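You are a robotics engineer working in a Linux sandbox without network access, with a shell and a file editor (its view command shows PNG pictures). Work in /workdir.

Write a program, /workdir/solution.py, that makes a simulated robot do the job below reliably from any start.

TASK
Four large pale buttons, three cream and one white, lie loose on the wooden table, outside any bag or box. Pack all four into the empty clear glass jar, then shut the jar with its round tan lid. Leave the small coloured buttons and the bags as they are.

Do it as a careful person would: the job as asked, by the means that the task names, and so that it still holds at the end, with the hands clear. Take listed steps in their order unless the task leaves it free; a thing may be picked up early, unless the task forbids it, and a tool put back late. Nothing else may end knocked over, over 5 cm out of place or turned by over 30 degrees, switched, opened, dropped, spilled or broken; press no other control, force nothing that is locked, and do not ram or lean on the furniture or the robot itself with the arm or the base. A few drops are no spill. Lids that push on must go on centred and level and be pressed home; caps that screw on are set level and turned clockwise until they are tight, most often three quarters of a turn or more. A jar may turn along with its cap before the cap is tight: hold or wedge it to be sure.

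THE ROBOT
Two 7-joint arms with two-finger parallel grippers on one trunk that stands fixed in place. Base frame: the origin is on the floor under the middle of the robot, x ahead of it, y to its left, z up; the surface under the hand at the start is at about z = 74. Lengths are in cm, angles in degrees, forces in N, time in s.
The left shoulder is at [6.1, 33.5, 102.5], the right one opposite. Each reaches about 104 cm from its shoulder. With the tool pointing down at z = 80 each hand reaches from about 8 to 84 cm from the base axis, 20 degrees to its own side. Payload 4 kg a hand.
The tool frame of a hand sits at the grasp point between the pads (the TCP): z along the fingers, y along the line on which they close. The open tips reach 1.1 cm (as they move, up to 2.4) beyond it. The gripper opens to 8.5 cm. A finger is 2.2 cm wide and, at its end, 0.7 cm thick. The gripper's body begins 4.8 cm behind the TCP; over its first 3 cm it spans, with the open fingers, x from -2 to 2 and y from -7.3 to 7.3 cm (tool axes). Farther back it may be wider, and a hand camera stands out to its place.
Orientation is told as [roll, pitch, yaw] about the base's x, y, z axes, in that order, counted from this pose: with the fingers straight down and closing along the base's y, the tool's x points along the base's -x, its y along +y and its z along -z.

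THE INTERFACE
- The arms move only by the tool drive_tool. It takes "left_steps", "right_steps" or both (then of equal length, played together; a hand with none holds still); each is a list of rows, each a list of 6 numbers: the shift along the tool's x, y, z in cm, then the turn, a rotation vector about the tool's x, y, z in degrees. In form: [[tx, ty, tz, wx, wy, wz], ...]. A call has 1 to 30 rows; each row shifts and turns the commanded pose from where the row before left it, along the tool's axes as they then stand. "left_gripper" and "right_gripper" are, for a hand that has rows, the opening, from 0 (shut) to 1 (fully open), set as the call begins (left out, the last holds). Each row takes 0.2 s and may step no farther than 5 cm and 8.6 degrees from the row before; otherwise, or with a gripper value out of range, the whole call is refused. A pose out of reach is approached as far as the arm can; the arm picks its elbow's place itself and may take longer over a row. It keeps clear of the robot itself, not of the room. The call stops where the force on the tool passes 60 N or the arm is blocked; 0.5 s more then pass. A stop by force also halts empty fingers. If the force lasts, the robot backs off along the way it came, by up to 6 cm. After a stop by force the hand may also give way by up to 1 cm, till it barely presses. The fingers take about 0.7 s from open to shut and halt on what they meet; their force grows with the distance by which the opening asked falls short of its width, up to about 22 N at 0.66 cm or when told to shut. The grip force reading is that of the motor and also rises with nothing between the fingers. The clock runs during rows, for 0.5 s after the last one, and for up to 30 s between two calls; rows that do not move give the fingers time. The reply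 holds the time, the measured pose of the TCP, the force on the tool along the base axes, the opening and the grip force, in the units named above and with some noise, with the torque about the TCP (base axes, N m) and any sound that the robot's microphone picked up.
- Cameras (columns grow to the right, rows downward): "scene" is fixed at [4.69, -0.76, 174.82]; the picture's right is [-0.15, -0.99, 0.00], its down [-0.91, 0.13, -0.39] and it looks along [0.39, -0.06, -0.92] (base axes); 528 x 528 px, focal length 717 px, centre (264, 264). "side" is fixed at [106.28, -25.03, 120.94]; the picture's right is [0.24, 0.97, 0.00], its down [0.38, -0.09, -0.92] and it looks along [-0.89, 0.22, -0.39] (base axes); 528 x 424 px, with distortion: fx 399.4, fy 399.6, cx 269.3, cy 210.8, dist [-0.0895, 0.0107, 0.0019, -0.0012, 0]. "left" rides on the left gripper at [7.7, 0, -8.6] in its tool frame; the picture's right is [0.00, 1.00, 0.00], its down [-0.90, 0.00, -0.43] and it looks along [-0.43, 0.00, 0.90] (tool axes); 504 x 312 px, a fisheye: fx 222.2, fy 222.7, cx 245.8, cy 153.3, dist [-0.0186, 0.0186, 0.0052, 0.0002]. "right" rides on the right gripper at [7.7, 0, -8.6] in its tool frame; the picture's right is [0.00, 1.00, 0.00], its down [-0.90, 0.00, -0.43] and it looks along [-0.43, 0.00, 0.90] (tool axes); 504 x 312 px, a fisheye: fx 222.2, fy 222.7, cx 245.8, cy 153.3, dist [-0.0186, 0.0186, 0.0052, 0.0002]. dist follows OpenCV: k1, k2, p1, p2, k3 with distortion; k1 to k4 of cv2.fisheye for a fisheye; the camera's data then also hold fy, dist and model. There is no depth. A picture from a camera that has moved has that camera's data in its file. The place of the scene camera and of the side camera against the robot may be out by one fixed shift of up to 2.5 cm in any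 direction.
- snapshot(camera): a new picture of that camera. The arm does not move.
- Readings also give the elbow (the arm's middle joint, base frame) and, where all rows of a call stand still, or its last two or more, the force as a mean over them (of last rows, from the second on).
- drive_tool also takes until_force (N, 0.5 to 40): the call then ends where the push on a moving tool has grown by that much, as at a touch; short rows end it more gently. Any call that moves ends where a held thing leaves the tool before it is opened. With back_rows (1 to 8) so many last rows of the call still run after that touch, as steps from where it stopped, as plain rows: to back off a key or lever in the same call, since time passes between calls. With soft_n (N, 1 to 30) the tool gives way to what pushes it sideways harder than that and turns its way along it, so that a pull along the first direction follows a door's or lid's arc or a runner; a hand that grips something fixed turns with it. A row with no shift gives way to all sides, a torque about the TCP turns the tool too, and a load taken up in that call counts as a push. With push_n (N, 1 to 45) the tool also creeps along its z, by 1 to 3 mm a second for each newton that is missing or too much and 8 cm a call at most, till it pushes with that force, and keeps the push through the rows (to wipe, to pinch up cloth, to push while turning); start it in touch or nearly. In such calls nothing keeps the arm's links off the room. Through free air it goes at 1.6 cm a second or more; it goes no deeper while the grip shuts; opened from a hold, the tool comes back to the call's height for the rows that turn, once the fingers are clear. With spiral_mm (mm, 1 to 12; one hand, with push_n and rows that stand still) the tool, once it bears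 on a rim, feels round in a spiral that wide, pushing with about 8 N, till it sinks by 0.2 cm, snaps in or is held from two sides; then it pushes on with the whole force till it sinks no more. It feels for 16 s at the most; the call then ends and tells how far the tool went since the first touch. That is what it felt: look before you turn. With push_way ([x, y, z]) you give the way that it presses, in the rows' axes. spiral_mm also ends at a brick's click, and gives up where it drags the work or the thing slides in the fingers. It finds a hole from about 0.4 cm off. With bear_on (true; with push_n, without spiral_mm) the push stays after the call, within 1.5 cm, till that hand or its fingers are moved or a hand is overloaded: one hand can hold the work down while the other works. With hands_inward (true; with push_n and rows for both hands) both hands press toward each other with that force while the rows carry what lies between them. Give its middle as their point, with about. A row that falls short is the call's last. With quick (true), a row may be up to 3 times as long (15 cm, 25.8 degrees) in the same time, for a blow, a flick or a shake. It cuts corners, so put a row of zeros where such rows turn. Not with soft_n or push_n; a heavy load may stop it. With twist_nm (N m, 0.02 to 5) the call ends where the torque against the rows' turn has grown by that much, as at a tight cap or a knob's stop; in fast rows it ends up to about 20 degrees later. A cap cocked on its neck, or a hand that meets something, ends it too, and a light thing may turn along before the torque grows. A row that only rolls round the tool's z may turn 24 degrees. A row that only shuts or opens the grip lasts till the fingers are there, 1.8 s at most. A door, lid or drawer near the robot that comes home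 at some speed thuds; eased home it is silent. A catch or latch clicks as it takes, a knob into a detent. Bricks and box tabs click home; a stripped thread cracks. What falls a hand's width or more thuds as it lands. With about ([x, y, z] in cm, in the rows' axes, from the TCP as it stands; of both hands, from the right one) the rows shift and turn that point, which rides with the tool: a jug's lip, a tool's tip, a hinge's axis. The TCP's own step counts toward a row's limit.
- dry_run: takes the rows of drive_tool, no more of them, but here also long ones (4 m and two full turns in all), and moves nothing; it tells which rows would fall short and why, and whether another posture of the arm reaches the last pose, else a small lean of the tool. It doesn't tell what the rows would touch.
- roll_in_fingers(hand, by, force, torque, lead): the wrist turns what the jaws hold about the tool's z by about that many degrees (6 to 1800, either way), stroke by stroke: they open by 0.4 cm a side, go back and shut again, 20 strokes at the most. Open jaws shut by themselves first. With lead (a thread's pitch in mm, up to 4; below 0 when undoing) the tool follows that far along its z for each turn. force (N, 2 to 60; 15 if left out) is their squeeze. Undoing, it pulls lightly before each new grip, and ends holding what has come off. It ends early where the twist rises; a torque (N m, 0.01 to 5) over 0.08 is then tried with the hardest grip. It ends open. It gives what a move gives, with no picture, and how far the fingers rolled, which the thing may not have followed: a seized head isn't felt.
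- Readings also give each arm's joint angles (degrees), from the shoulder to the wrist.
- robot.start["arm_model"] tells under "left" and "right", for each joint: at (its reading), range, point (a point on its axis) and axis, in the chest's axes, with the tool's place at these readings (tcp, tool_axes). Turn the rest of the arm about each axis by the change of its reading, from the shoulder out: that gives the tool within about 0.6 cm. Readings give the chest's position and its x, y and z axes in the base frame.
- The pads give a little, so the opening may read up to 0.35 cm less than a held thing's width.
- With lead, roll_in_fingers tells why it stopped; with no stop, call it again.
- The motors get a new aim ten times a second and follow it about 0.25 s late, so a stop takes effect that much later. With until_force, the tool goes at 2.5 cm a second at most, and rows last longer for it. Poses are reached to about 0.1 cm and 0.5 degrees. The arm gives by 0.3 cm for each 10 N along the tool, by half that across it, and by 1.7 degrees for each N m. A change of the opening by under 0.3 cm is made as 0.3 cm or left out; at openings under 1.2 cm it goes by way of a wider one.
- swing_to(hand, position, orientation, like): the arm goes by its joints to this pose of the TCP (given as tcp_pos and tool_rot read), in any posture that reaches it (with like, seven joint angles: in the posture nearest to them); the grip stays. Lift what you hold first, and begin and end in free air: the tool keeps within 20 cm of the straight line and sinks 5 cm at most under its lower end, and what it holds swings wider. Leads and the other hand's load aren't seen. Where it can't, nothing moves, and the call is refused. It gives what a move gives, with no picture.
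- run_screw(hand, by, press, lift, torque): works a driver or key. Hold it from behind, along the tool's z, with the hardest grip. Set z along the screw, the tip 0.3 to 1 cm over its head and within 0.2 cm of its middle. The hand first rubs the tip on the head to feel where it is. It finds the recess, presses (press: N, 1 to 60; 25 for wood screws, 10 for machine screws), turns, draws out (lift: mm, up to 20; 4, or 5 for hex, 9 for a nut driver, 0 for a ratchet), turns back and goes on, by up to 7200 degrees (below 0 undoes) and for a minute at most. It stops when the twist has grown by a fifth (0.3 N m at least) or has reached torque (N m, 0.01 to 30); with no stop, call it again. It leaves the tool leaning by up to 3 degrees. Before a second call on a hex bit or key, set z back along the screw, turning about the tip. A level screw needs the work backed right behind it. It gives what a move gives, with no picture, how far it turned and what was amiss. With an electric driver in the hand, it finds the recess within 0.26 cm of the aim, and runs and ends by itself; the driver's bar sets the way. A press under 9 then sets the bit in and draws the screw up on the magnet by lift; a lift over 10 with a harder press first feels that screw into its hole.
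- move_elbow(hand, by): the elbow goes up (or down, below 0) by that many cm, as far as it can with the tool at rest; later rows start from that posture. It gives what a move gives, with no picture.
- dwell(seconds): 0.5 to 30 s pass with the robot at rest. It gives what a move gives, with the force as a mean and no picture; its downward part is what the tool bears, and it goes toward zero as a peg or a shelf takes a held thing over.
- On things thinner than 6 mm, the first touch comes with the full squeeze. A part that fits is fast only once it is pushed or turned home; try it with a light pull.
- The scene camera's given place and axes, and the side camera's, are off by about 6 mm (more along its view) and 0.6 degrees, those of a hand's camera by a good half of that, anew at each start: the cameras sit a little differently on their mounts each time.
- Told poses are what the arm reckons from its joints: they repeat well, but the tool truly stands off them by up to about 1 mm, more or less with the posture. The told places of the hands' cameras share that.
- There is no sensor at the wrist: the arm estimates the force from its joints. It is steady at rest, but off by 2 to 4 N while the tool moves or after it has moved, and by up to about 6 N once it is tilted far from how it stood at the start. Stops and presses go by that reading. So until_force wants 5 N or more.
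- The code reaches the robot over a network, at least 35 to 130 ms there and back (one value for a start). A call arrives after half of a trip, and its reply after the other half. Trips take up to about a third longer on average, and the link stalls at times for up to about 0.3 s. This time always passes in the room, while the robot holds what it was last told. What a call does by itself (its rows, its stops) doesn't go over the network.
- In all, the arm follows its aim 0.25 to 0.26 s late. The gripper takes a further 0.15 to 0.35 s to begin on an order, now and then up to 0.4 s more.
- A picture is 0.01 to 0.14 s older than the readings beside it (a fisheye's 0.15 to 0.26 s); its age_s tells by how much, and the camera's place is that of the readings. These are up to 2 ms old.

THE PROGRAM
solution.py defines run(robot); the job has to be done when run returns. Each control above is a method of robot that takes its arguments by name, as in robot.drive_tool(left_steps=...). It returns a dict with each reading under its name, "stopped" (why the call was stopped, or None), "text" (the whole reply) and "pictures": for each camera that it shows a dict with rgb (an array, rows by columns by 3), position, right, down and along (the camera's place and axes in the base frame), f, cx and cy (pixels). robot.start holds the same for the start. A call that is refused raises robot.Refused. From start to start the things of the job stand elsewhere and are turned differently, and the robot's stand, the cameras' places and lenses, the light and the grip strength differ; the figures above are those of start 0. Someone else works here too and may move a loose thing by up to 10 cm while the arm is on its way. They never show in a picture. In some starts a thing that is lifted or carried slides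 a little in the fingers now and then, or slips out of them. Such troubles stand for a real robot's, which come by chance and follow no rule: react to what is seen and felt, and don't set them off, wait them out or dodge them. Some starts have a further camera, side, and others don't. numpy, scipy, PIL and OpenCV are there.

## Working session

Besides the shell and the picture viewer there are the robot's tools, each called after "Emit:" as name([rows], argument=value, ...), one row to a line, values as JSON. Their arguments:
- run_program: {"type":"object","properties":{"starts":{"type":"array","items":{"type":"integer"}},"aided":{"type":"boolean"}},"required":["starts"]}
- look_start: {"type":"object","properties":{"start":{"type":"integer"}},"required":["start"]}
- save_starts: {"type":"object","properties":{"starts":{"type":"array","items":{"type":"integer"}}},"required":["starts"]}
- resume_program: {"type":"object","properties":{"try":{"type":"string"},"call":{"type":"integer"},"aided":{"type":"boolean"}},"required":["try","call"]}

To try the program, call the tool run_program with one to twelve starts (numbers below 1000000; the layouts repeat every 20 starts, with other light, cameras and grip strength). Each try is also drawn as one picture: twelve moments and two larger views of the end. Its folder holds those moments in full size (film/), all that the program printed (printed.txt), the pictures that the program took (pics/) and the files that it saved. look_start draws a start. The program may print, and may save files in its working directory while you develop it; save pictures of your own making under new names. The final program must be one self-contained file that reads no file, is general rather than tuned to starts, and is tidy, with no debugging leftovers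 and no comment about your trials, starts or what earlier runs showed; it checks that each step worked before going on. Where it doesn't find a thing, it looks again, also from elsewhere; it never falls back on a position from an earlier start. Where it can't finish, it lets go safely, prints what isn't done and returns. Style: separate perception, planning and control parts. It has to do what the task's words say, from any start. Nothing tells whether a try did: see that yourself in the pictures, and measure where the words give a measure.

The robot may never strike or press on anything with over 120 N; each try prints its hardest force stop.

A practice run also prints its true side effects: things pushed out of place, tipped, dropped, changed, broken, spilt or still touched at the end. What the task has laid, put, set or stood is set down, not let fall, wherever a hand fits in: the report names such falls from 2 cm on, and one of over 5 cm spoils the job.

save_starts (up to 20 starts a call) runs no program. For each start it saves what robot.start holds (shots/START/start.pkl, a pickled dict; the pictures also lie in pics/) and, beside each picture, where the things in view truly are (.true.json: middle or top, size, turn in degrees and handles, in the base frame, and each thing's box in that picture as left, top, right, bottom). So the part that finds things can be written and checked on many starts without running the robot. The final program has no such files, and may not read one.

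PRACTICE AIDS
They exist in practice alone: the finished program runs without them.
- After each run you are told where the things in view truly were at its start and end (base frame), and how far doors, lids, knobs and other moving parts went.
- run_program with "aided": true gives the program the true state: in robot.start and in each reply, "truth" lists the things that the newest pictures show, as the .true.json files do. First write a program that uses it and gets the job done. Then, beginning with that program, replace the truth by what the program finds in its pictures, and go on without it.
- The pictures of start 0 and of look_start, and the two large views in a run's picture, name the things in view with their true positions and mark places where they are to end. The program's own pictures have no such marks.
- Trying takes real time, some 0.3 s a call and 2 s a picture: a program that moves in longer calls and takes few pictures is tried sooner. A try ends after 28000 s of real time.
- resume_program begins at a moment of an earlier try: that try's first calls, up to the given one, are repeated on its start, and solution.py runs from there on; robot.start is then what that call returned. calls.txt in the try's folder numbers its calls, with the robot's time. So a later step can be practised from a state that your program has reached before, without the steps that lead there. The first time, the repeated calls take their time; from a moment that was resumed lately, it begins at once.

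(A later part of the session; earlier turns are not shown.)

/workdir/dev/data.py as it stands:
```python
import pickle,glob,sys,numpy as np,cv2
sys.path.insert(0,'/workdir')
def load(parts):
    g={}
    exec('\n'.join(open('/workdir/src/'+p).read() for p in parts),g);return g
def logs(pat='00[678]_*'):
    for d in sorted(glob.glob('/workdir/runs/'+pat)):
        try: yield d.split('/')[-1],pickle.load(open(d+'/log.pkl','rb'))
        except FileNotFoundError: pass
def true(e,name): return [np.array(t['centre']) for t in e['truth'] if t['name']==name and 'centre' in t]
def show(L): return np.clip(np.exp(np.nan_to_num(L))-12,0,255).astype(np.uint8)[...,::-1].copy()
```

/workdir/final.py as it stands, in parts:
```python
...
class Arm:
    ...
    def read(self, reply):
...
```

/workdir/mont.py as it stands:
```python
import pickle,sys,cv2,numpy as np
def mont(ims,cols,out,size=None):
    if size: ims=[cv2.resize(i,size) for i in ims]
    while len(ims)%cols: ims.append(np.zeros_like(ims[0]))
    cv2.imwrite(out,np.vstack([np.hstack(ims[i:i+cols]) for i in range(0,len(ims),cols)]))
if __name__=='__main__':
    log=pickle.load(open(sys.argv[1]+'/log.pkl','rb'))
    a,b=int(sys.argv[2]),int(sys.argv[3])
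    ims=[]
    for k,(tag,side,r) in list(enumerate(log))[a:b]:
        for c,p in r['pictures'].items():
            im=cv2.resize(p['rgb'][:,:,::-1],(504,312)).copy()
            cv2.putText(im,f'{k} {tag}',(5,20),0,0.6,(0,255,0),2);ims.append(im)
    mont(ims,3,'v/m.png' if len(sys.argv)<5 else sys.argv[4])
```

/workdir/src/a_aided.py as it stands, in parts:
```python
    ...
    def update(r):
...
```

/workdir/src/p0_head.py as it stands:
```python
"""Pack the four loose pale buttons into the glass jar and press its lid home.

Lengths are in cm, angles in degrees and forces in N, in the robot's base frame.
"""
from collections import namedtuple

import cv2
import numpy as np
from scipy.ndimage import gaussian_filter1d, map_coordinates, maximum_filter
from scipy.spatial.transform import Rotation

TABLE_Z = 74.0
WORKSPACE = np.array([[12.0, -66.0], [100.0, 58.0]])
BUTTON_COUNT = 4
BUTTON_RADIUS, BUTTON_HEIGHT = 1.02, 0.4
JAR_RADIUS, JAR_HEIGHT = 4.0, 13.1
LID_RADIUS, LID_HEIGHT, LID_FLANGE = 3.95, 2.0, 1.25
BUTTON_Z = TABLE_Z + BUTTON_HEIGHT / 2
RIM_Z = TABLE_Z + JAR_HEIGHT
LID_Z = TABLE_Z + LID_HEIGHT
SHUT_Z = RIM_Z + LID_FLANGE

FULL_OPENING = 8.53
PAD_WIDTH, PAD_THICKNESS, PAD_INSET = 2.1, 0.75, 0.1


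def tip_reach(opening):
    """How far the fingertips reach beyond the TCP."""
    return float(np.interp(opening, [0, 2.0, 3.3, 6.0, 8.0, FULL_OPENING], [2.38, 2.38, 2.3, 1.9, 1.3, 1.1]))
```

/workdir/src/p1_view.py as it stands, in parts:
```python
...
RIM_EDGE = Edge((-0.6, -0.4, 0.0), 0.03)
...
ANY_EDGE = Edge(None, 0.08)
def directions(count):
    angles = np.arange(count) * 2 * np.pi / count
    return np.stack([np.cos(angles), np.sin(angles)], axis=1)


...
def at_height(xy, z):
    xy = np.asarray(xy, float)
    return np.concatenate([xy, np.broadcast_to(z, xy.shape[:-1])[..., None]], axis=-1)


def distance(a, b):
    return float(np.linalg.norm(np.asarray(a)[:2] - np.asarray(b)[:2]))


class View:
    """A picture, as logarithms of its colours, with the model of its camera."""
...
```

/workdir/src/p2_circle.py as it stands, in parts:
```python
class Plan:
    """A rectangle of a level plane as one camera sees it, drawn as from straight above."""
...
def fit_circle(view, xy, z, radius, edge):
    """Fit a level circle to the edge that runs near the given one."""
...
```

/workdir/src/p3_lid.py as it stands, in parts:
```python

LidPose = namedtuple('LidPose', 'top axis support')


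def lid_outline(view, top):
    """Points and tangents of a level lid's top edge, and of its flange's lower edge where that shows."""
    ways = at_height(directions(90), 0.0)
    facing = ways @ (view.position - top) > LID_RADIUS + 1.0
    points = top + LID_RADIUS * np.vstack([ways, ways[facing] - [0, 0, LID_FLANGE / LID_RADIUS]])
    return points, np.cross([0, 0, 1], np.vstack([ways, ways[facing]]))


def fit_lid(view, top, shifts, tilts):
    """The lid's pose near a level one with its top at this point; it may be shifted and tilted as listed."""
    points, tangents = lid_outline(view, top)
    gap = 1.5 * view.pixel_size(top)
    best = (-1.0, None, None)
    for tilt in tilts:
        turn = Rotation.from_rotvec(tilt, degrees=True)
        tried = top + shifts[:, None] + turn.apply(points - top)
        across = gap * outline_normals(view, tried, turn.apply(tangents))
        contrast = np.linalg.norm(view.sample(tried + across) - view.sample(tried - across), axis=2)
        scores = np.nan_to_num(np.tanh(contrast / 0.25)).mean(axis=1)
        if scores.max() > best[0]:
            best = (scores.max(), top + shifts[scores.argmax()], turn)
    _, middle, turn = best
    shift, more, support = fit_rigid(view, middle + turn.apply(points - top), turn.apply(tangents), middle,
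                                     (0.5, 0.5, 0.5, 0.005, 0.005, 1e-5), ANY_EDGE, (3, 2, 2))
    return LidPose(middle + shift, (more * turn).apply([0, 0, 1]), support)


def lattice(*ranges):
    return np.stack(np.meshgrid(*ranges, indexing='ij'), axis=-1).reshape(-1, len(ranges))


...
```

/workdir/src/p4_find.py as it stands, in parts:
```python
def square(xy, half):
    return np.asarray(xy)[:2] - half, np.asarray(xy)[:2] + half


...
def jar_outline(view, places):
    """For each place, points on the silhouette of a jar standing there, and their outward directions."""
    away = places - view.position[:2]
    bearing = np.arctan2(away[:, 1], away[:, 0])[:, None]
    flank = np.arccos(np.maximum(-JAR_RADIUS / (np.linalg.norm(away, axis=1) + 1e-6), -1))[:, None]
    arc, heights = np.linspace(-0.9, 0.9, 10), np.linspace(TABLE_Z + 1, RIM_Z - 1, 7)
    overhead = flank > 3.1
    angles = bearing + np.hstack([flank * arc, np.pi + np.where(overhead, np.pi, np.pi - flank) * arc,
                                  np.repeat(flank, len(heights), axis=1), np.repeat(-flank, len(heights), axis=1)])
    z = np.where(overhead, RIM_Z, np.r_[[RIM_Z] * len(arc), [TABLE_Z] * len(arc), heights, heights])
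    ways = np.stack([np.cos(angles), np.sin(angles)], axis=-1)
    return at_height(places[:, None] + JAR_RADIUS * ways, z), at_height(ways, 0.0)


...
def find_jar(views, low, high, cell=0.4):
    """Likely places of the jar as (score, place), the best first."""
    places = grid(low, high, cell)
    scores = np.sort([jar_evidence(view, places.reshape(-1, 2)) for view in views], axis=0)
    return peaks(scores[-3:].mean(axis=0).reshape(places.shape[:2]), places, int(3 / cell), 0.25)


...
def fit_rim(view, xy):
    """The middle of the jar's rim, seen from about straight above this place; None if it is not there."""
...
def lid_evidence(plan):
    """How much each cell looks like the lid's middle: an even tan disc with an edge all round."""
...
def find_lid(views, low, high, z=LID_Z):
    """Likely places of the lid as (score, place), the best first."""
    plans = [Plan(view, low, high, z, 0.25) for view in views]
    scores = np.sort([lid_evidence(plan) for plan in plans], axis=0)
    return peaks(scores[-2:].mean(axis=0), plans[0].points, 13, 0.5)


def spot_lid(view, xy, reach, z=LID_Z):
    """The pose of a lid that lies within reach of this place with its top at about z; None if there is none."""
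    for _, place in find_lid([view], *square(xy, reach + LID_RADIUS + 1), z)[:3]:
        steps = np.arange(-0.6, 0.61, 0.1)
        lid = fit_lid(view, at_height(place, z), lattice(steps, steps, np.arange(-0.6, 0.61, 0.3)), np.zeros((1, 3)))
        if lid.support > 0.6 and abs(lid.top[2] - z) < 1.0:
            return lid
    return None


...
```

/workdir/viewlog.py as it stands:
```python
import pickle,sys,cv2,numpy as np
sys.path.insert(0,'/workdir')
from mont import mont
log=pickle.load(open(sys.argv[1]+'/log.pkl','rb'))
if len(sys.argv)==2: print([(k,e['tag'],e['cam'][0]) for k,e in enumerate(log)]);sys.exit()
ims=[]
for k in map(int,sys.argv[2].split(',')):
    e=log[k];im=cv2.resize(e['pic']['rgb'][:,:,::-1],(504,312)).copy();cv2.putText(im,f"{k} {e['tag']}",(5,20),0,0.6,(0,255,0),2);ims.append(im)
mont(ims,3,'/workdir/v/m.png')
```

```bash
cd /workdir; python viewlog.py runs/010_start0 6,7,8,9,10,0; cat > dev/t11.py <<'E'
import sys; sys.path.insert(0,'/workdir/dev')
from data import *
g=load(['p0_head.py','p1_view.py','p2_circle.py','p3_lid.py','p4_find.py']); globals().update(g)
log=pickle.load(open('/workdir/runs/010_start0/log.pkl','rb'))
def V(e):
    v=View(e['pic']); v.position=e['tcp']+e['axes']@e['mount'][0]; v.axes=e['mount'][1]@e['axes'].T; return v
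for k in (6,7,8,9,10):
    v=V(log[k]); f=find_jar([v],*square([24.8,4.7],3.5),cell=0.1)[:2]; print(k,f)
    for s,p in f[:1]: print(fit_circle(v,p,RIM_Z,JAR_RADIUS,RIM_EDGE))
E
python dev/t11.py
```

```text
6 [(0.5141465067863464, array([22.7,  5.1])), (0.500114917755127, array([23.5,  3.6]))]
Circle(centre=array([22.78209564,  5.1094775 ]), radius=np.float64(3.9376251593512683), support=0.3611111111111111)
7 [(0.8569092750549316, array([25. ,  4.9]))]
Circle(centre=array([24.77627722,  4.67510042]), radius=np.float64(4.055448152504794), support=0.5972222222222222)
8 [(0.851408064365387, array([25. ,  4.8])), (0.28751111030578613, array([28.1,  5.4]))]
Circle(centre=array([24.81989277,  4.72733482]), radius=np.float64(4.054300024346773), support=0.5694444444444444)
9 [(0.9505295753479004, array([24.9,  4.8]))]
Circle(centre=array([24.79401142,  4.78223424]), radius=np.float64(4.014149899131704), support=0.8055555555555556)
10 [(0.7507773637771606, array([24.9,  4.6])), (0.4096192717552185, array([27.8,  2.2]))]
Circle(centre=array([24.79809441,  4.61054486]), radius=np.float64(3.9800348954744695), support=0.5833333333333334)
```

View /workdir/v/m.png

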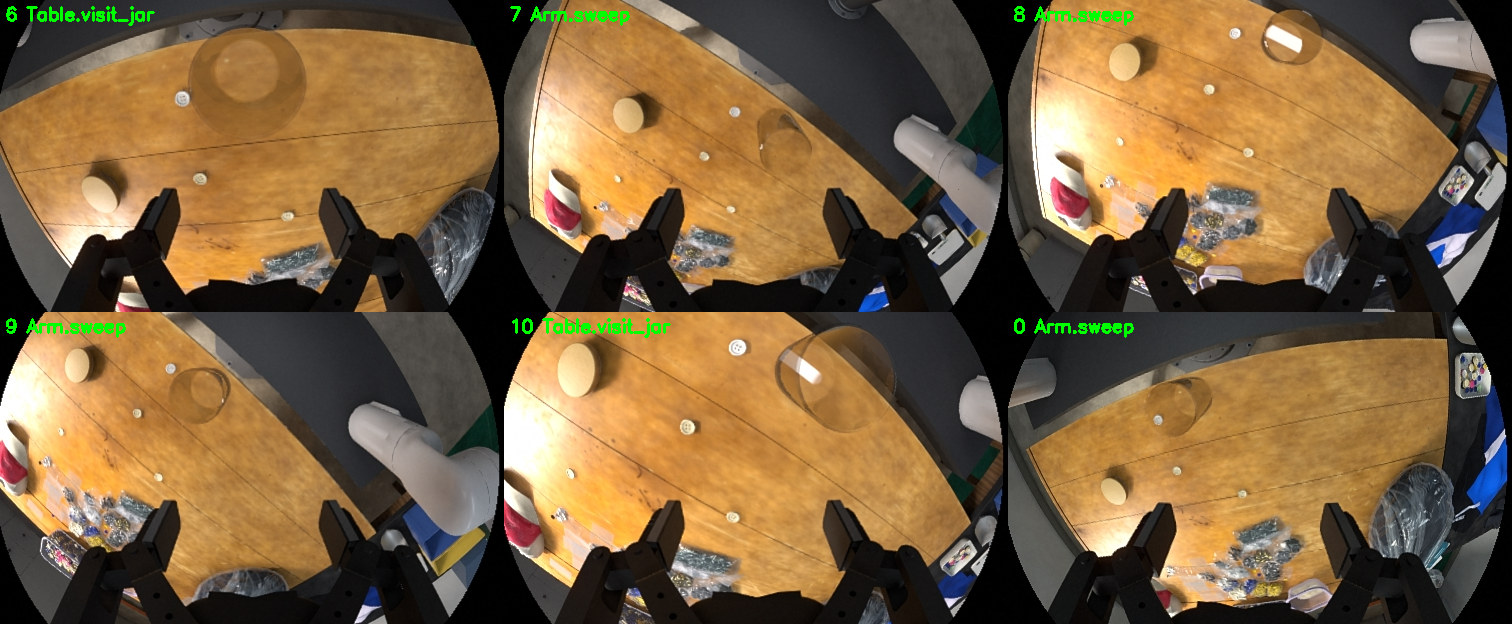

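```bash
cd /workdir; grep -n "Closer.next_step" runs/010_start1/trace.txt | head -2; awk '/Closer.next_step/{f=1} f' runs/010_start1/trace.txt | cut -c1-210 | head -90
```

```text
231:> Closer.next_step 
252:< Closer.next_step False
> Closer.next_step 
  #100 drive r t162 [39.69, -23.24, 92.66] [0.0, 0.0, -34.3] F[0.9, -0.3, -1.3] op8.52 j7 103  
  pic 31 l[42.0, -3.4, 74.9] g[42.6, -0.9, 80.6] l[42.2, 0.5, 74.9] l[42.5, -0.9, 74.6] l[42.6, -2.2, 74.9] l[40.0, -23.0, 75.0] l[30.9, 71.3, 75.3] l[31.6, 70.6, 74.6] l[31.3, 71.1, 75.0]
  > spot_lid view31 [ 39.75 -23.25] 12.00 76.00
  < spot_lid ([ 39.94 -23.09  75.75], [-0.  0.  1.], 1.00)
  > Closer.pick  right Pose[ 39.75 -23.25  76.05 -34.26   0.  ]
    #102 drive r t169 [39.83, -23.02, 79.11] [0.0, 0.0, -34.3] F[0.5, 0.5, -0.9] op8.52 j7 86  
    pic 32 l[42.0, -3.4, 74.9] g[42.6, -0.9, 80.6] l[42.2, 0.5, 74.9] l[42.5, -0.9, 74.6] l[42.6, -2.2, 74.9] l[40.0, -23.0, 75.0]
    > spot_lid view32 [ 39.94 -23.09] 1.50 76.00
    < spot_lid ([ 39.96 -22.95  75.9 ], [0. 0. 1.], 0.94)
    #104 drive r t170 [39.82, -22.91, 78.09] [0.0, 0.0, -34.3] F[0.4, -0.1, -0.3] op8.52 j7 84  
    #105 drive r t171 [40.05, -22.97, 78.11] [0.0, 0.0, -34.3] F[0.3, -0.2, -2.2] op8.52 j7 85  
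    #106 drive r t172 [39.91, -22.91, 78.12] [0.0, 0.0, -34.3] F[0.7, -0.5, -2.0] op8.52 j7 84  
    #107 drive r t174 [39.97, -22.95, 78.1] [0.0, 0.0, -34.3] F[0.4, 0.8, -2.4] op8.52 j7 84  
    #108 drive r t176 [40.0, -23.01, 76.05] [0.0, 0.0, -34.3] F[0.8, 0.8, -0.4] op8.52 j7 82  
    #109 drive r t177 [39.97, -23.01, 76.07] [0.0, 0.0, -34.3] F[0.9, 0.8, -0.1] op7.84 j7 82  
  < Closer.pick True
  > Closer.deliver  right
    #110 drive r t180 [39.95, -22.93, 92.71] [0.0, 0.0, -34.3] F[-0.4, -0.2, -2.2] op6.72 j7 103 the held thing left the tool; the comman ['heard: thud']
    #111 dwell r t182 [39.95, -22.93, 92.71] [0.0, 0.0, -34.3] F[-0.3, -0.2, -2.0] op0.00 j7 103  
  < Closer.deliver None
< Closer.next_step False
> Closer.next_step 
  #112 drive r t184 [39.95, -22.92, 92.72] [0.0, 0.0, -33.8] F[-0.4, 0.0, -2.6] op8.52 j7 103  
  pic 33 
  > spot_lid view33 [ 39.95 -22.93] 12.00 76.00
  < spot_lid ([ 48.14 -13.77  75.55], [-0. -0.  1.], 0.87)
< Closer.next_step False
> Closer.next_step 
  #114 drive r t186 [48.14, -13.72, 92.68] [-0.3, 0.0, -25.7] F[-0.3, -0.6, -1.5] op8.52 j7 102  
  pic 34 
  > spot_lid view34 [ 48.14 -13.77] 12.00 76.00
  < spot_lid None
< Closer.next_step False
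> Closer.next_step 
  #116 drive r t189 [48.14, -13.75, 92.69] [-0.2, 0.1, -95.6] F[1.1, 1.6, -2.2] op8.52 j7 43  
  pic 35 
  > spot_lid view35 [ 48.14 -13.77] 12.00 76.00
  < spot_lid None
< Closer.next_step False
> Table.survey  0
  #118 drive r t190 [48.08, -13.74, 102.02] [0.0, 0.2, -95.5] F[0.9, -1.1, -2.9] op8.52 j7 47  
  #119 drive r t194 [30.06, -15.01, 107.9] [0.1, -0.2, 11.8] F[1.2, 0.3, -2.2] op8.52 j7 156  
  pic 36 
  #121 drive r t196 [45.02, -15.02, 107.88] [0.0, 0.3, -0.3] F[0.4, 0.2, -1.6] op8.52 j7 135  
  pic 37 
  #123 drive r t198 [59.98, -15.1, 107.97] [0.0, 0.0, -6.9] F[0.2, -0.4, -1.3] op8.52 j7 139  
  pic 38 
  #125 drive r t201 [43.98, -50.04, 107.99] [0.0, -0.1, -45.0] F[0.8, 0.5, -1.0] op8.52 j7 145  
  #126 drive l t204 [29.87, 14.96, 108.05] [0.1, -0.1, -13.0] F[-0.5, 0.0, 0.4] op8.52 j7 157  
  pic 39 l[42.0, -3.4, 74.9] g[42.6, -0.9, 80.6] l[42.2, 0.5, 74.9] l[42.5, -0.9, 74.6] l[42.6, -2.2, 74.9]
  #128 drive l t206 [45.02, 15.01, 108.03] [0.0, 0.1, -0.4] F[0.1, 0.9, 1.0] op8.52 j7 142  
  pic 40 
  #130 drive l t208 [59.97, 14.93, 107.98] [0.0, 0.0, 5.9] F[-0.1, 0.6, 0.8] op8.52 j7 144  
  pic 41 l[42.0, -3.4, 74.9] g[42.6, -0.9, 80.6] l[42.2, 0.5, 74.9] l[42.5, -0.9, 74.6] l[42.6, -2.2, 74.9]
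< Table.survey None
= jar [42.52 -0.91] lid Thing[86.25 42.75 76.  ] buttons () packed 4+0
> Closer.next_step 
#132 drive l t212 [44.01, 50.03, 107.95] [-0.2, 0.0, 44.8] F[0.0, -0.3, -0.6] op8.52 j7 152  
```

View /workdir/runs/010_start1/film.png

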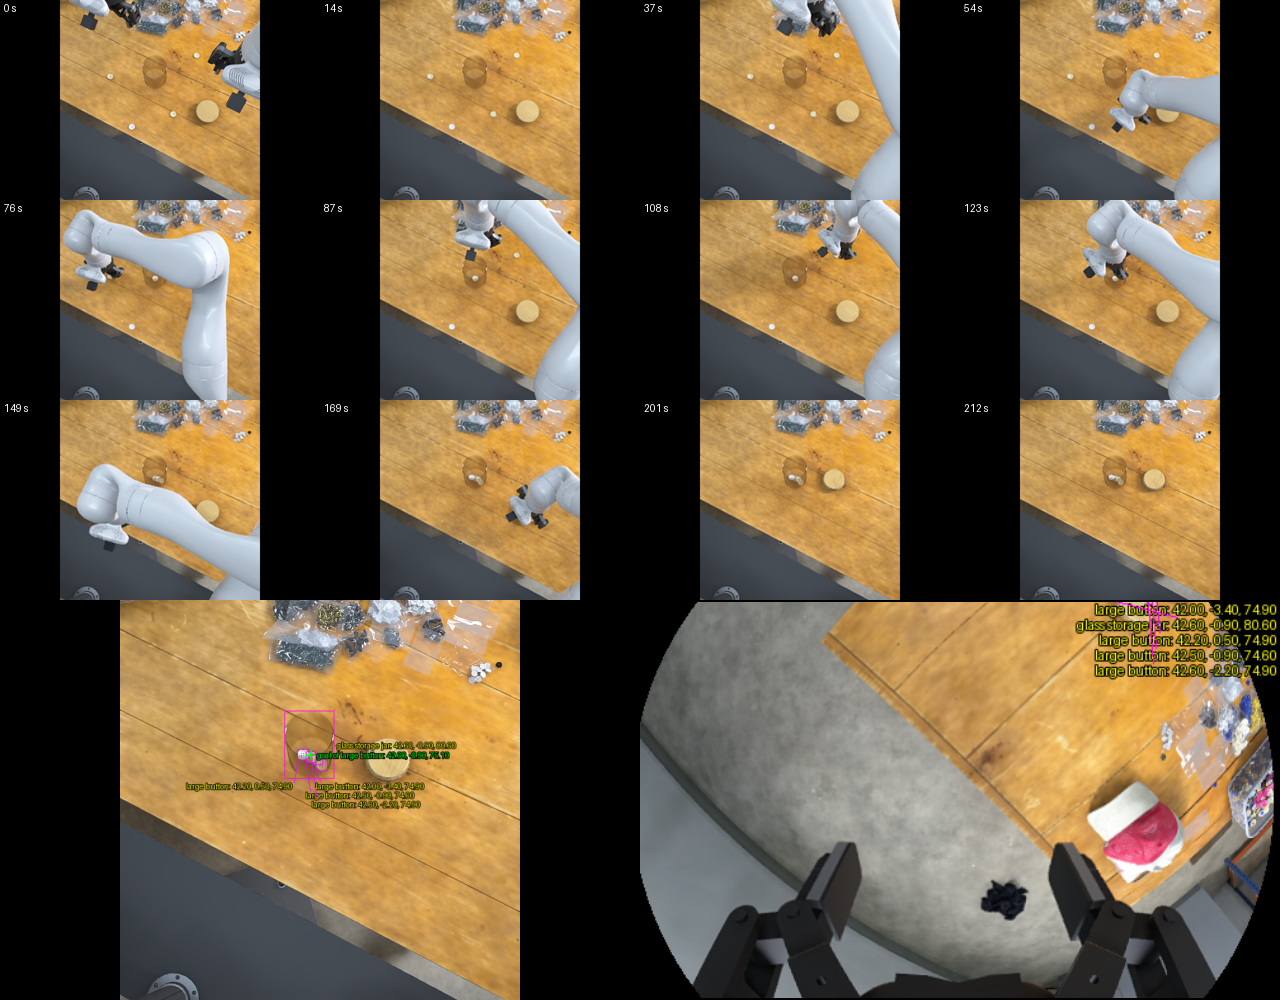

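```bash
cd /workdir; python viewlog.py runs/010_start1 32,33,34,35,37,38; python - <<'E'
import pickle
log=pickle.load(open('/workdir/runs/010_start1/log.pkl','rb'))
for k in (32,33,34,35,37,38): print(k,[(t['name'],t.get('centre')) for t in log[k]['truth']][:12])
E
```

```text
32 [('large button', [42.0, -3.4, 74.9]), ('glass storage jar', [42.6, -0.9, 80.6]), ('large button', [42.2, 0.5, 74.9]), ('large button', [42.5, -0.9, 74.6]), ('large button', [42.6, -2.2, 74.9]), ('lid', [40.0, -23.0, 75.0]), ('bag of a few white buttons', [73.1, -18.4, 74.3]), ('zip bag', [71.5, -10.5, 74.3]), ('sack of offcuts', [66.0, 52.8, 85.4]), ('bag of black buttons', [69.5, -2.7, 74.4]), ('bag of black cord ends', [66.5, 2.1, 74.7]), ('zip bag', [72.0, -3.3, 74.7])]
33 []
34 []
35 []
37 []
38 []
```

View /workdir/v/m.png

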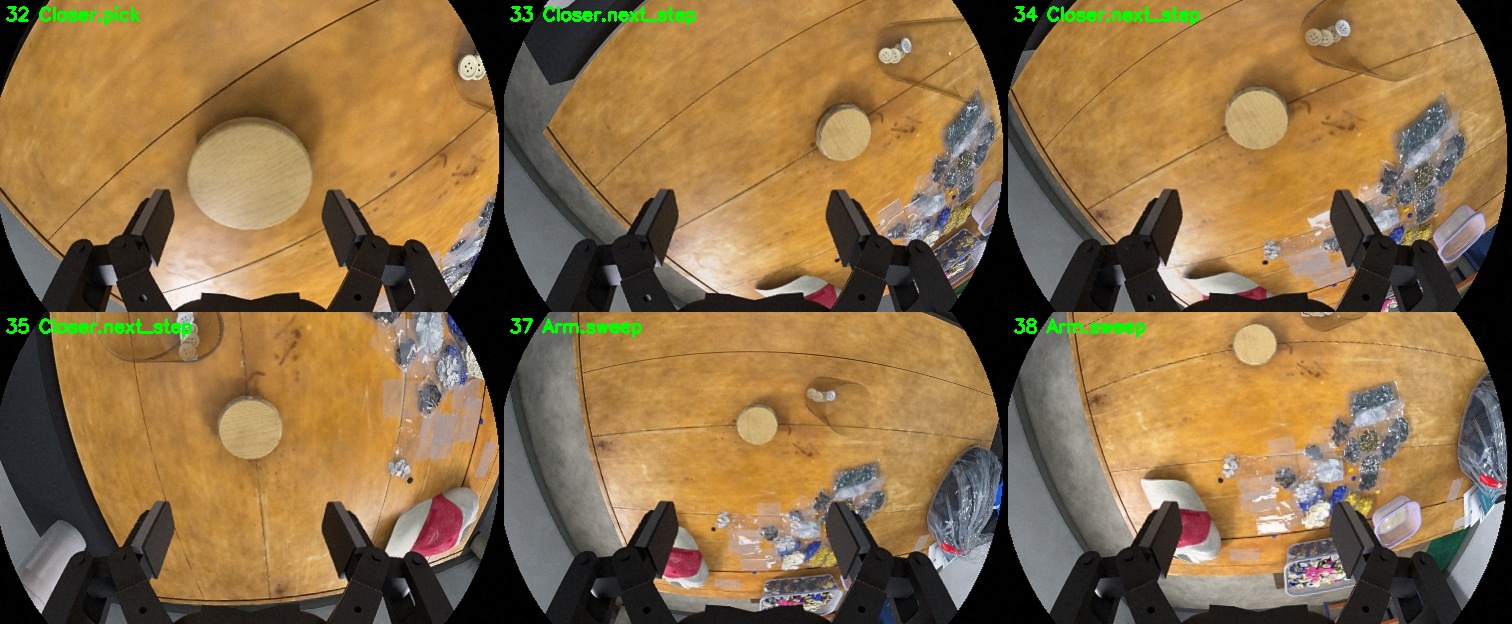

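```bash
cd /workdir; cat > dev/t12.py <<'E'
import sys; sys.path.insert(0,'/workdir/dev')
from data import *
from mont import mont
g=load(['p0_head.py','p1_view.py','p2_circle.py','p3_lid.py','p4_find.py']); globals().update(g)
log=pickle.load(open('/workdir/runs/010_start1/log.pkl','rb'))
def V(e):
    v=View(e['pic']); v.position=e['tcp']+e['axes']@e['mount'][0]; v.axes=e['mount'][1]@e['axes'].T; return v
ims=[]
for k,c in ((31,[40,-23]),(33,[48.1,-13.8]),(34,[48.1,-13.8]),(35,[48.1,-13.8]),(37,[48.1,-13.8]),(38,[48.1,-13.8])):
    v=V(log[k]); p=Plan(v,*square(c,6),76.0,0.03); ims.append(show(p.colours))
    print(k,find_lid([v],*square(c,10)), fit_circle(v,np.array(c,float),76.0,3.6 if k>31 else 3.95,ANY_EDGE))
    pl=Plan(v,*square(c,10),76,0.25); print(np.nanmax(lid_evidence(pl)))
mont(ims,3,'/workdir/v/m.png')
E
python dev/t12.py; cat runs/010_start1/calls.txt | sed -n '108,113p' | cut -c1-200; python - <<'E'
import pickle,numpy as np
s=pickle.load(open('/workdir/shots/1/start.pkl','rb'))
print(s['arm_model']['left']); print(s['arm_model']['right']['range'])
E
```

```text
31 [(0.9985122084617615, array([ 39.75, -23.  ]))] Circle(centre=array([ 39.85972195, -23.03486851]), radius=np.float64(3.9209826776918395), support=1.0)
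0.9985122
33 [(0.9976266026496887, array([ 48.1, -13.8]))] Circle(centre=array([ 48.27822919, -13.72307597]), radius=np.float64(3.622206202847229), support=0.9027777777777778)
0.9976266
34 [(0.9956151843070984, array([ 48.1 , -13.55]))] Circle(centre=array([ 48.26484575, -13.75142938]), radius=np.float64(3.644033819401592), support=0.9861111111111112)
0.9956152
35 [(0.9959251284599304, array([ 48.35, -13.55]))] Circle(centre=array([ 48.40480709, -13.55072838]), radius=np.float64(3.665207248826368), support=0.9722222222222222)
0.9959251
37 [(0.9970464706420898, array([ 48.1, -13.8]))] Circle(centre=array([ 48.25913044, -13.99172417]), radius=np.float64(3.7085050051557262), support=1.0)
0.9970465
38 [(0.9971433281898499, array([ 48.35, -13.8 ]))] Circle(centre=array([ 48.3298538 , -13.83925823]), radius=np.float64(3.7453340734240035), support=1.0)
0.9971433
108 175.5 s drive_tool
109 177.2 s drive_tool
110 179.5 s drive_tool
111 182.2 s dwell
112 183.8 s drive_tool
113 183.9 s snapshot
{'at': [7.94, 21.35, -31.5, 80.46, 11.09, 81.34, 140.62], 'range': [[-175.0, 175.0], [-126.0, 126.0], [-175.0, 175.0], [2.0, 145.0], [-175.0, 175.0], [-117.0, 117.0], [-175.0, 175.0]], 'point': [[6.0, 33.0, -12.84], [6.07, 33.53, 0.0], [13.75, 33.11, 19.59], [20.95, 31.55, 39.31], [36.5, 17.99, 36.26], [44.59, 11.34, 34.66], [44.56, 11.34, 17.91]], 'axis': [[0.0, 0.0, -1.0], [0.1381, 0.9904, 0.0], [0.3606, -0.0503, 0.9313], [0.5997, 0.7773, -0.1902], [0.7643, -0.6268, -0.1519], [0.6341, 0.7732, -0.0001], [-0.001, 0.0008, -1.0]], 'slides': [False, False, False, False, False, False, False], 'tcp': [44.54, 11.35, 3.71], 'tool_axes': [[-1.0, -0.0005, 0.001], [-0.0005, 1.0, 0.0008], [-0.001, 0.0008, -1.0]]}
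[[-175.0, 175.0], [-126.0, 126.0], [-175.0, 175.0], [2.0, 145.0], [-175.0, 175.0], [-117.0, 117.0], [-175.0, 175.0]]
```

View /workdir/v/m.png

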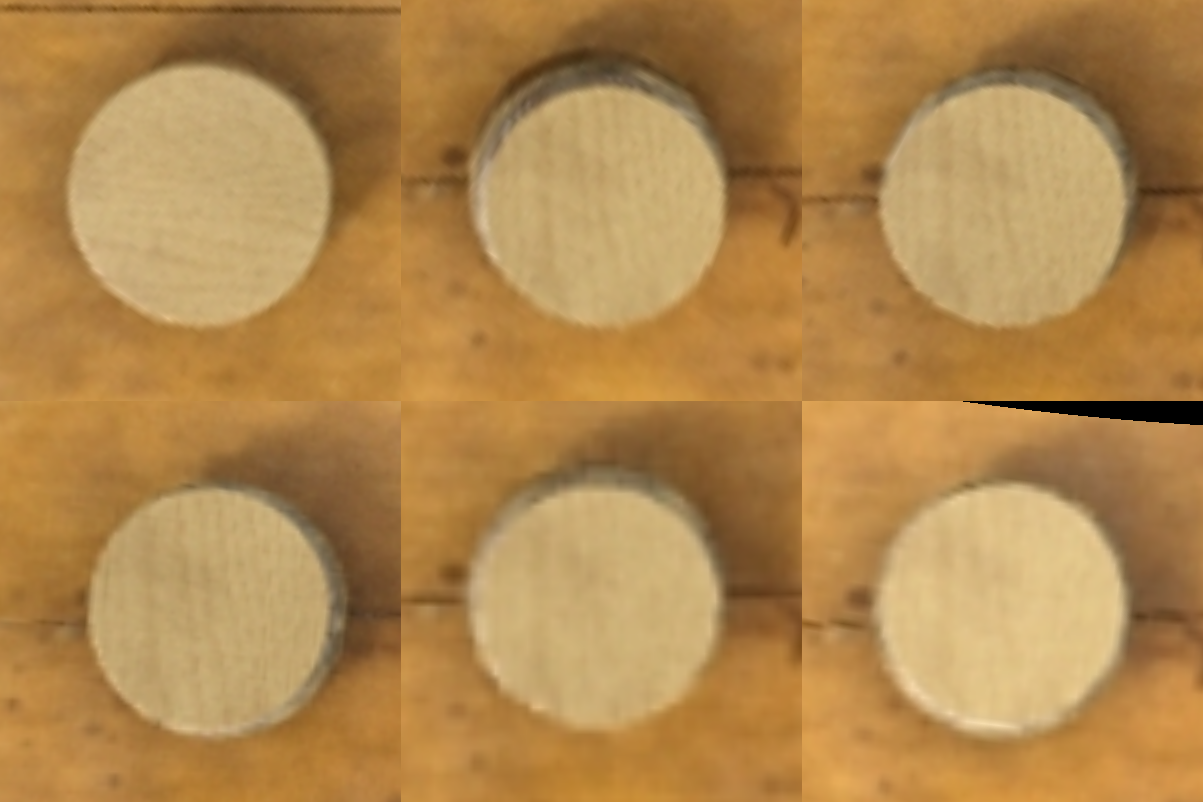

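```bash
cd /workdir; grep -n "slipp\|left the tool\|thud\|survey\|^= \|buttons_in_jar\|pale_area\|Packer.pinch" runs/010_start10/trace.txt | cut -c1-220 | head -80
```

```text
5:> Table.survey  0
19:< Table.survey None
20:= jar [ 27.2 -22. ] lid Thing[ 40.   -22.75  76.  ] buttons (Thing[ 42.91 -15.6   74.4 ], Thing[ 65.36 -19.77  74.4 ], Thing[27.68  1.85 74.4 ], Thing[37.35 13.64 74.4 ]) packed 0+0
37:  > Packer.pinch right Pose[27.69  1.91 76.29  8.85  0.  ] 0.22
42:  < Packer.pinch True
66:    > pale_area view11 [ 27.15 -22.1 ]
67:    < pale_area 3.92
68:    > buttons_in_jar view11 [ 27.15 -22.1 ]
69:    < buttons_in_jar 1
81:  > Packer.pinch right Pose[37.4  13.62 76.29  6.63  0.  ] 0.22
86:  < Packer.pinch True
91:    #48 drive r t99 [33.02, -21.26, 92.71] [0.0, -0.1, 8.1] F[0.7, 3.4, 0.4] op0.00 j7 140 the held thing left the tool; the comman ['heard: thud']
100:    > buttons_in_jar view14 [ 27.16 -22.05]
101:    < buttons_in_jar 1
115:  > Packer.pinch right Pose[ 42.92 -15.52  76.29 -74.21   0.  ] 0.22
120:  < Packer.pinch True
123:  #59 drive r t117 [42.9, -15.6, 92.73] [0.2, -0.2, -74.1] F[2.5, 1.6, -1.2] op0.00 j7 63 the held thing left the tool; the comman ['heard: thud']
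134:  > Packer.pinch right Pose[ 65.52 -19.76  76.29 -37.15   0.  ] 0.22
139:  < Packer.pinch True
154:  #74 drive r t143 [27.16, -21.97, 85.85] [-0.1, 0.3, -41.6] F[-0.5, 0.9, 3.1] op2.55 j7 87  ['heard: thud']
163:    > pale_area view21 [ 27.15 -22.03]
164:    < pale_area 7.83
165:    > buttons_in_jar view21 [ 27.15 -22.03]
166:    < buttons_in_jar 2
169:> Table.survey  0
184:< Table.survey None
185:= jar [ 27.15 -22.03] lid Thing[ 40.   -22.75  76.  ] buttons (Thing[ 47.68 -14.08  74.4 ], Thing[ 30.91 -35.5   74.4 ]) packed 2+1
196:  > Packer.pinch left Pose[ 47.48 -14.21  76.29   1.04   0.  ] 0.22
201:  < Packer.pinch True
225:    > pale_area view32 [ 27.17 -22.11]
226:    < pale_area 8.52
227:    > buttons_in_jar view32 [ 27.17 -22.11]
228:    < buttons_in_jar 2
245:  > Packer.pinch right Pose[ 30.78 -35.7   76.36 -45.37   4.  ] 0.22
250:  < Packer.pinch True
265:  #128 drive r t226 [27.14, -22.08, 85.82] [0.1, -0.3, -41.6] F[0.0, 0.7, 2.8] op2.55 j7 84  ['heard: thud']
274:    > pale_area view37 [ 27.16 -22.02]
275:    < pale_area 13.07
276:    > buttons_in_jar view37 [ 27.16 -22.02]
277:    < buttons_in_jar 3
```

View /workdir/runs/010_start10/film.png

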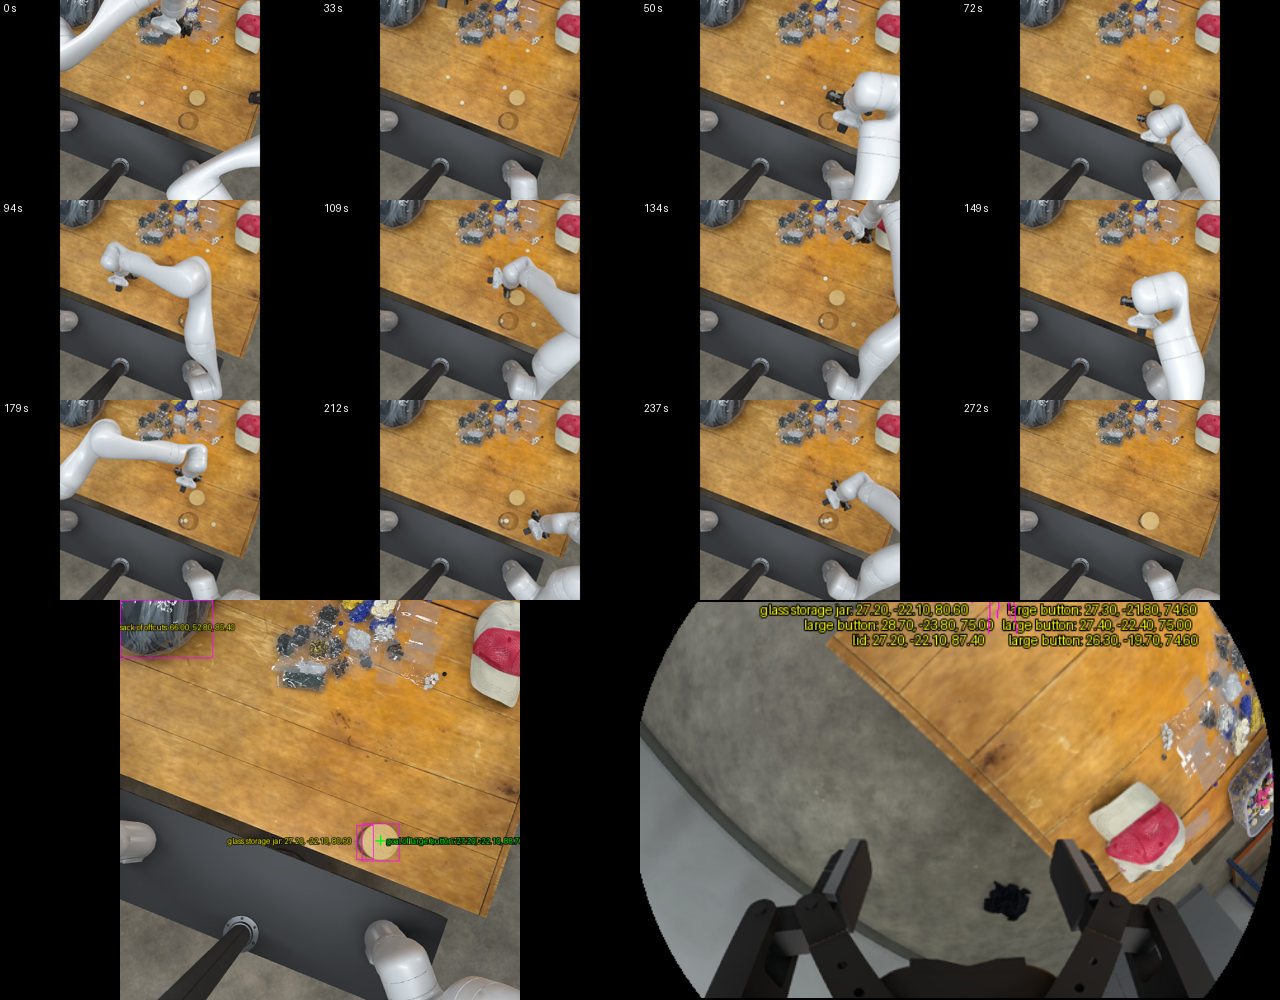

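```bash
cd /workdir; python - <<'E'
import re
def sub(f,a,b):
    s=open('src/'+f).read(); assert s.count(a)==1,(f,a,s.count(a)); open('src/'+f,'w').write(s.replace(a,b))
sub('p0_head.py',"LID_RADIUS, LID_HEIGHT, LID_FLANGE = 3.95, 2.0, 1.25\n","LID_RADIUS, PLUG_RADIUS, LID_HEIGHT, LID_FLANGE = 3.95, 3.65, 2.0, 1.25\n")
sub('p4_find.py','''    overhead = flank > 3.1
    angles = bearing + np.hstack([flank * arc, np.pi + np.where(overhead, np.pi, np.pi - flank) * arc,
                                  np.repeat(flank, len(heights), axis=1), np.repeat(-flank, len(heights), axis=1)])
    z = np.where(overhead, RIM_Z, np.r_[[RIM_Z] * len(arc), [TABLE_Z] * len(arc), heights, heights])
''','''    angles = bearing + np.hstack([flank * arc, np.pi + (np.pi - flank) * arc,
                                  np.repeat(flank, len(heights), axis=1), np.repeat(-flank, len(heights), axis=1)])
    z = np.r_[[RIM_Z] * len(arc), [TABLE_Z] * len(arc), heights, heights]
    rim_only = flank > 2.3  # from nearly overhead, the rim is all of the silhouette
    angles = np.where(rim_only, np.linspace(0, 2 * np.pi, len(z), endpoint=False), angles)
    z = np.where(rim_only, RIM_Z, z)
''')
sub('p3_lid.py',"'top axis support')","'top axis support upturned')")
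sub('p3_lid.py','''def lid_outline(view, top):
    """Points and tangents of a level lid's top edge, and of its flange's lower edge where that shows."""
    ways = at_height(directions(90), 0.0)
''','''def lid_outline(view, top, upturned):
    """Points and tangents of a level lid's top edge, and of its flange's lower edge where that shows."""
    ways = at_height(directions(90), 0.0)
    if upturned:
        return top + PLUG_RADIUS * ways, np.cross([0, 0, 1], ways)
''')
sub('p3_lid.py',"def fit_lid(view, top, shifts, tilts):","def fit_lid(view, top, shifts, tilts, upturned=False):")
sub('p3_lid.py',"lid_outline(view, top)\n","lid_outline(view, top, upturned)\n")
sub('p3_lid.py',"apply([0, 0, 1]), support)","apply([0, 0, 1]), support, upturned)")
sub('p4_find.py','''        lid = fit_lid(view, at_height(place, z), lattice(steps, steps, np.arange(-0.6, 0.61, 0.3)), np.zeros((1, 3)))
''','''        shifts = lattice(steps, steps, np.arange(-0.6, 0.61, 0.3))
        fits = [fit_lid(view, at_height(place, z), shifts, np.zeros((1, 3)), upturned) for upturned in (False, True)]
        lid = max(fits, key=lambda fit: fit.support - 0.4 * abs(fit.top[2] - z))
''')
E
cat > dev/t13.py <<'E'
import sys; sys.path.insert(0,'/workdir/dev')
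from data import *
g=load(['p0_head.py','p1_view.py','p2_circle.py','p3_lid.py','p4_find.py']); globals().update(g)
np.set_printoptions(precision=2,suppress=True)
def V(e):
    v=View(e['pic']); v.position=e['tcp']+e['axes']@e['mount'][0]; v.axes=e['mount'][1]@e['axes'].T; return v
for name,log in logs('0[01][90]_*'):
    for k,e in enumerate(log):
        if e['tag'] in('Closer.next_step','Closer.pick'):
            v=V(e)
            for z in (LID_Z,SHUT_Z):
                c=find_lid([v],*square(e['tcp'],18),z)[:1]
                if c and (z>80)==(distance(c[0][1],(true(log[0],'glass storage jar') or true(log[3],'glass storage jar'))[0])<3) and (z>80 or distance(c[0][1],e['tcp'])<14):
                    st=np.arange(-0.6,0.61,0.1); sh=lattice(st,st,np.arange(-0.6,0.61,0.3))
                    f=[fit_lid(v,at_height(c[0][1],z),sh,np.zeros((1,3)),u) for u in (False,True)]
                    print(name,k,e['tag'][7:],z,['%.2f dz%.2f'%(x.support,x.top[2]-z) for x in f])
log=pickle.load(open('/workdir/runs/010_start0/log.pkl','rb'))
v=V(log[6]); print(find_jar([v],*square([24.8,4.7],3.5),cell=0.1)[:2], fit_rim(v,[24.8,4.8]))
E
python dev/t13.py
```

```text
009_start4 27 next_step 76.0 ['1.00 dz-0.29', '1.00 dz1.74']
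009_start4 28 pick 76.0 ['0.98 dz-0.16', '1.00 dz0.73']
009_start4 31 next_step 88.35 ['0.90 dz-0.04', '0.99 dz0.93']
009_start6 27 next_step 76.0 ['1.00 dz-0.17', '1.00 dz1.84']
009_start6 28 pick 76.0 ['1.00 dz-0.03', '1.00 dz0.85']
009_start6 31 next_step 88.35 ['0.89 dz0.06', '1.00 dz1.00']
010_start1 31 next_step 76.0 ['1.00 dz-0.26', '1.00 dz1.72']
010_start1 32 pick 76.0 ['0.97 dz-0.09', '0.98 dz0.72']
010_start1 33 next_step 76.0 ['0.87 dz-0.45', '0.90 dz-0.12']
010_start1 34 next_step 76.0 ['0.79 dz-1.68', '0.99 dz0.01']
010_start1 35 next_step 76.0 ['0.82 dz-1.17', '0.96 dz0.16']
010_start10 38 next_step 76.0 ['1.00 dz-0.22', '1.00 dz1.79']
010_start10 39 pick 76.0 ['0.97 dz-0.11', '1.00 dz0.80']
010_start10 42 next_step 88.35 ['0.94 dz-0.10', '1.00 dz0.85']
010_start14 27 next_step 76.0 ['1.00 dz-0.27', '1.00 dz1.73']
010_start14 28 pick 76.0 ['0.96 dz-0.09', '1.00 dz0.76']
010_start14 31 next_step 88.35 ['0.86 dz-0.17', '0.92 dz0.80']
[(0.6625296473503113, array([24.8,  4.7])), (0.29698988795280457, array([27.7,  4.5]))] [24.79  4.71]
```

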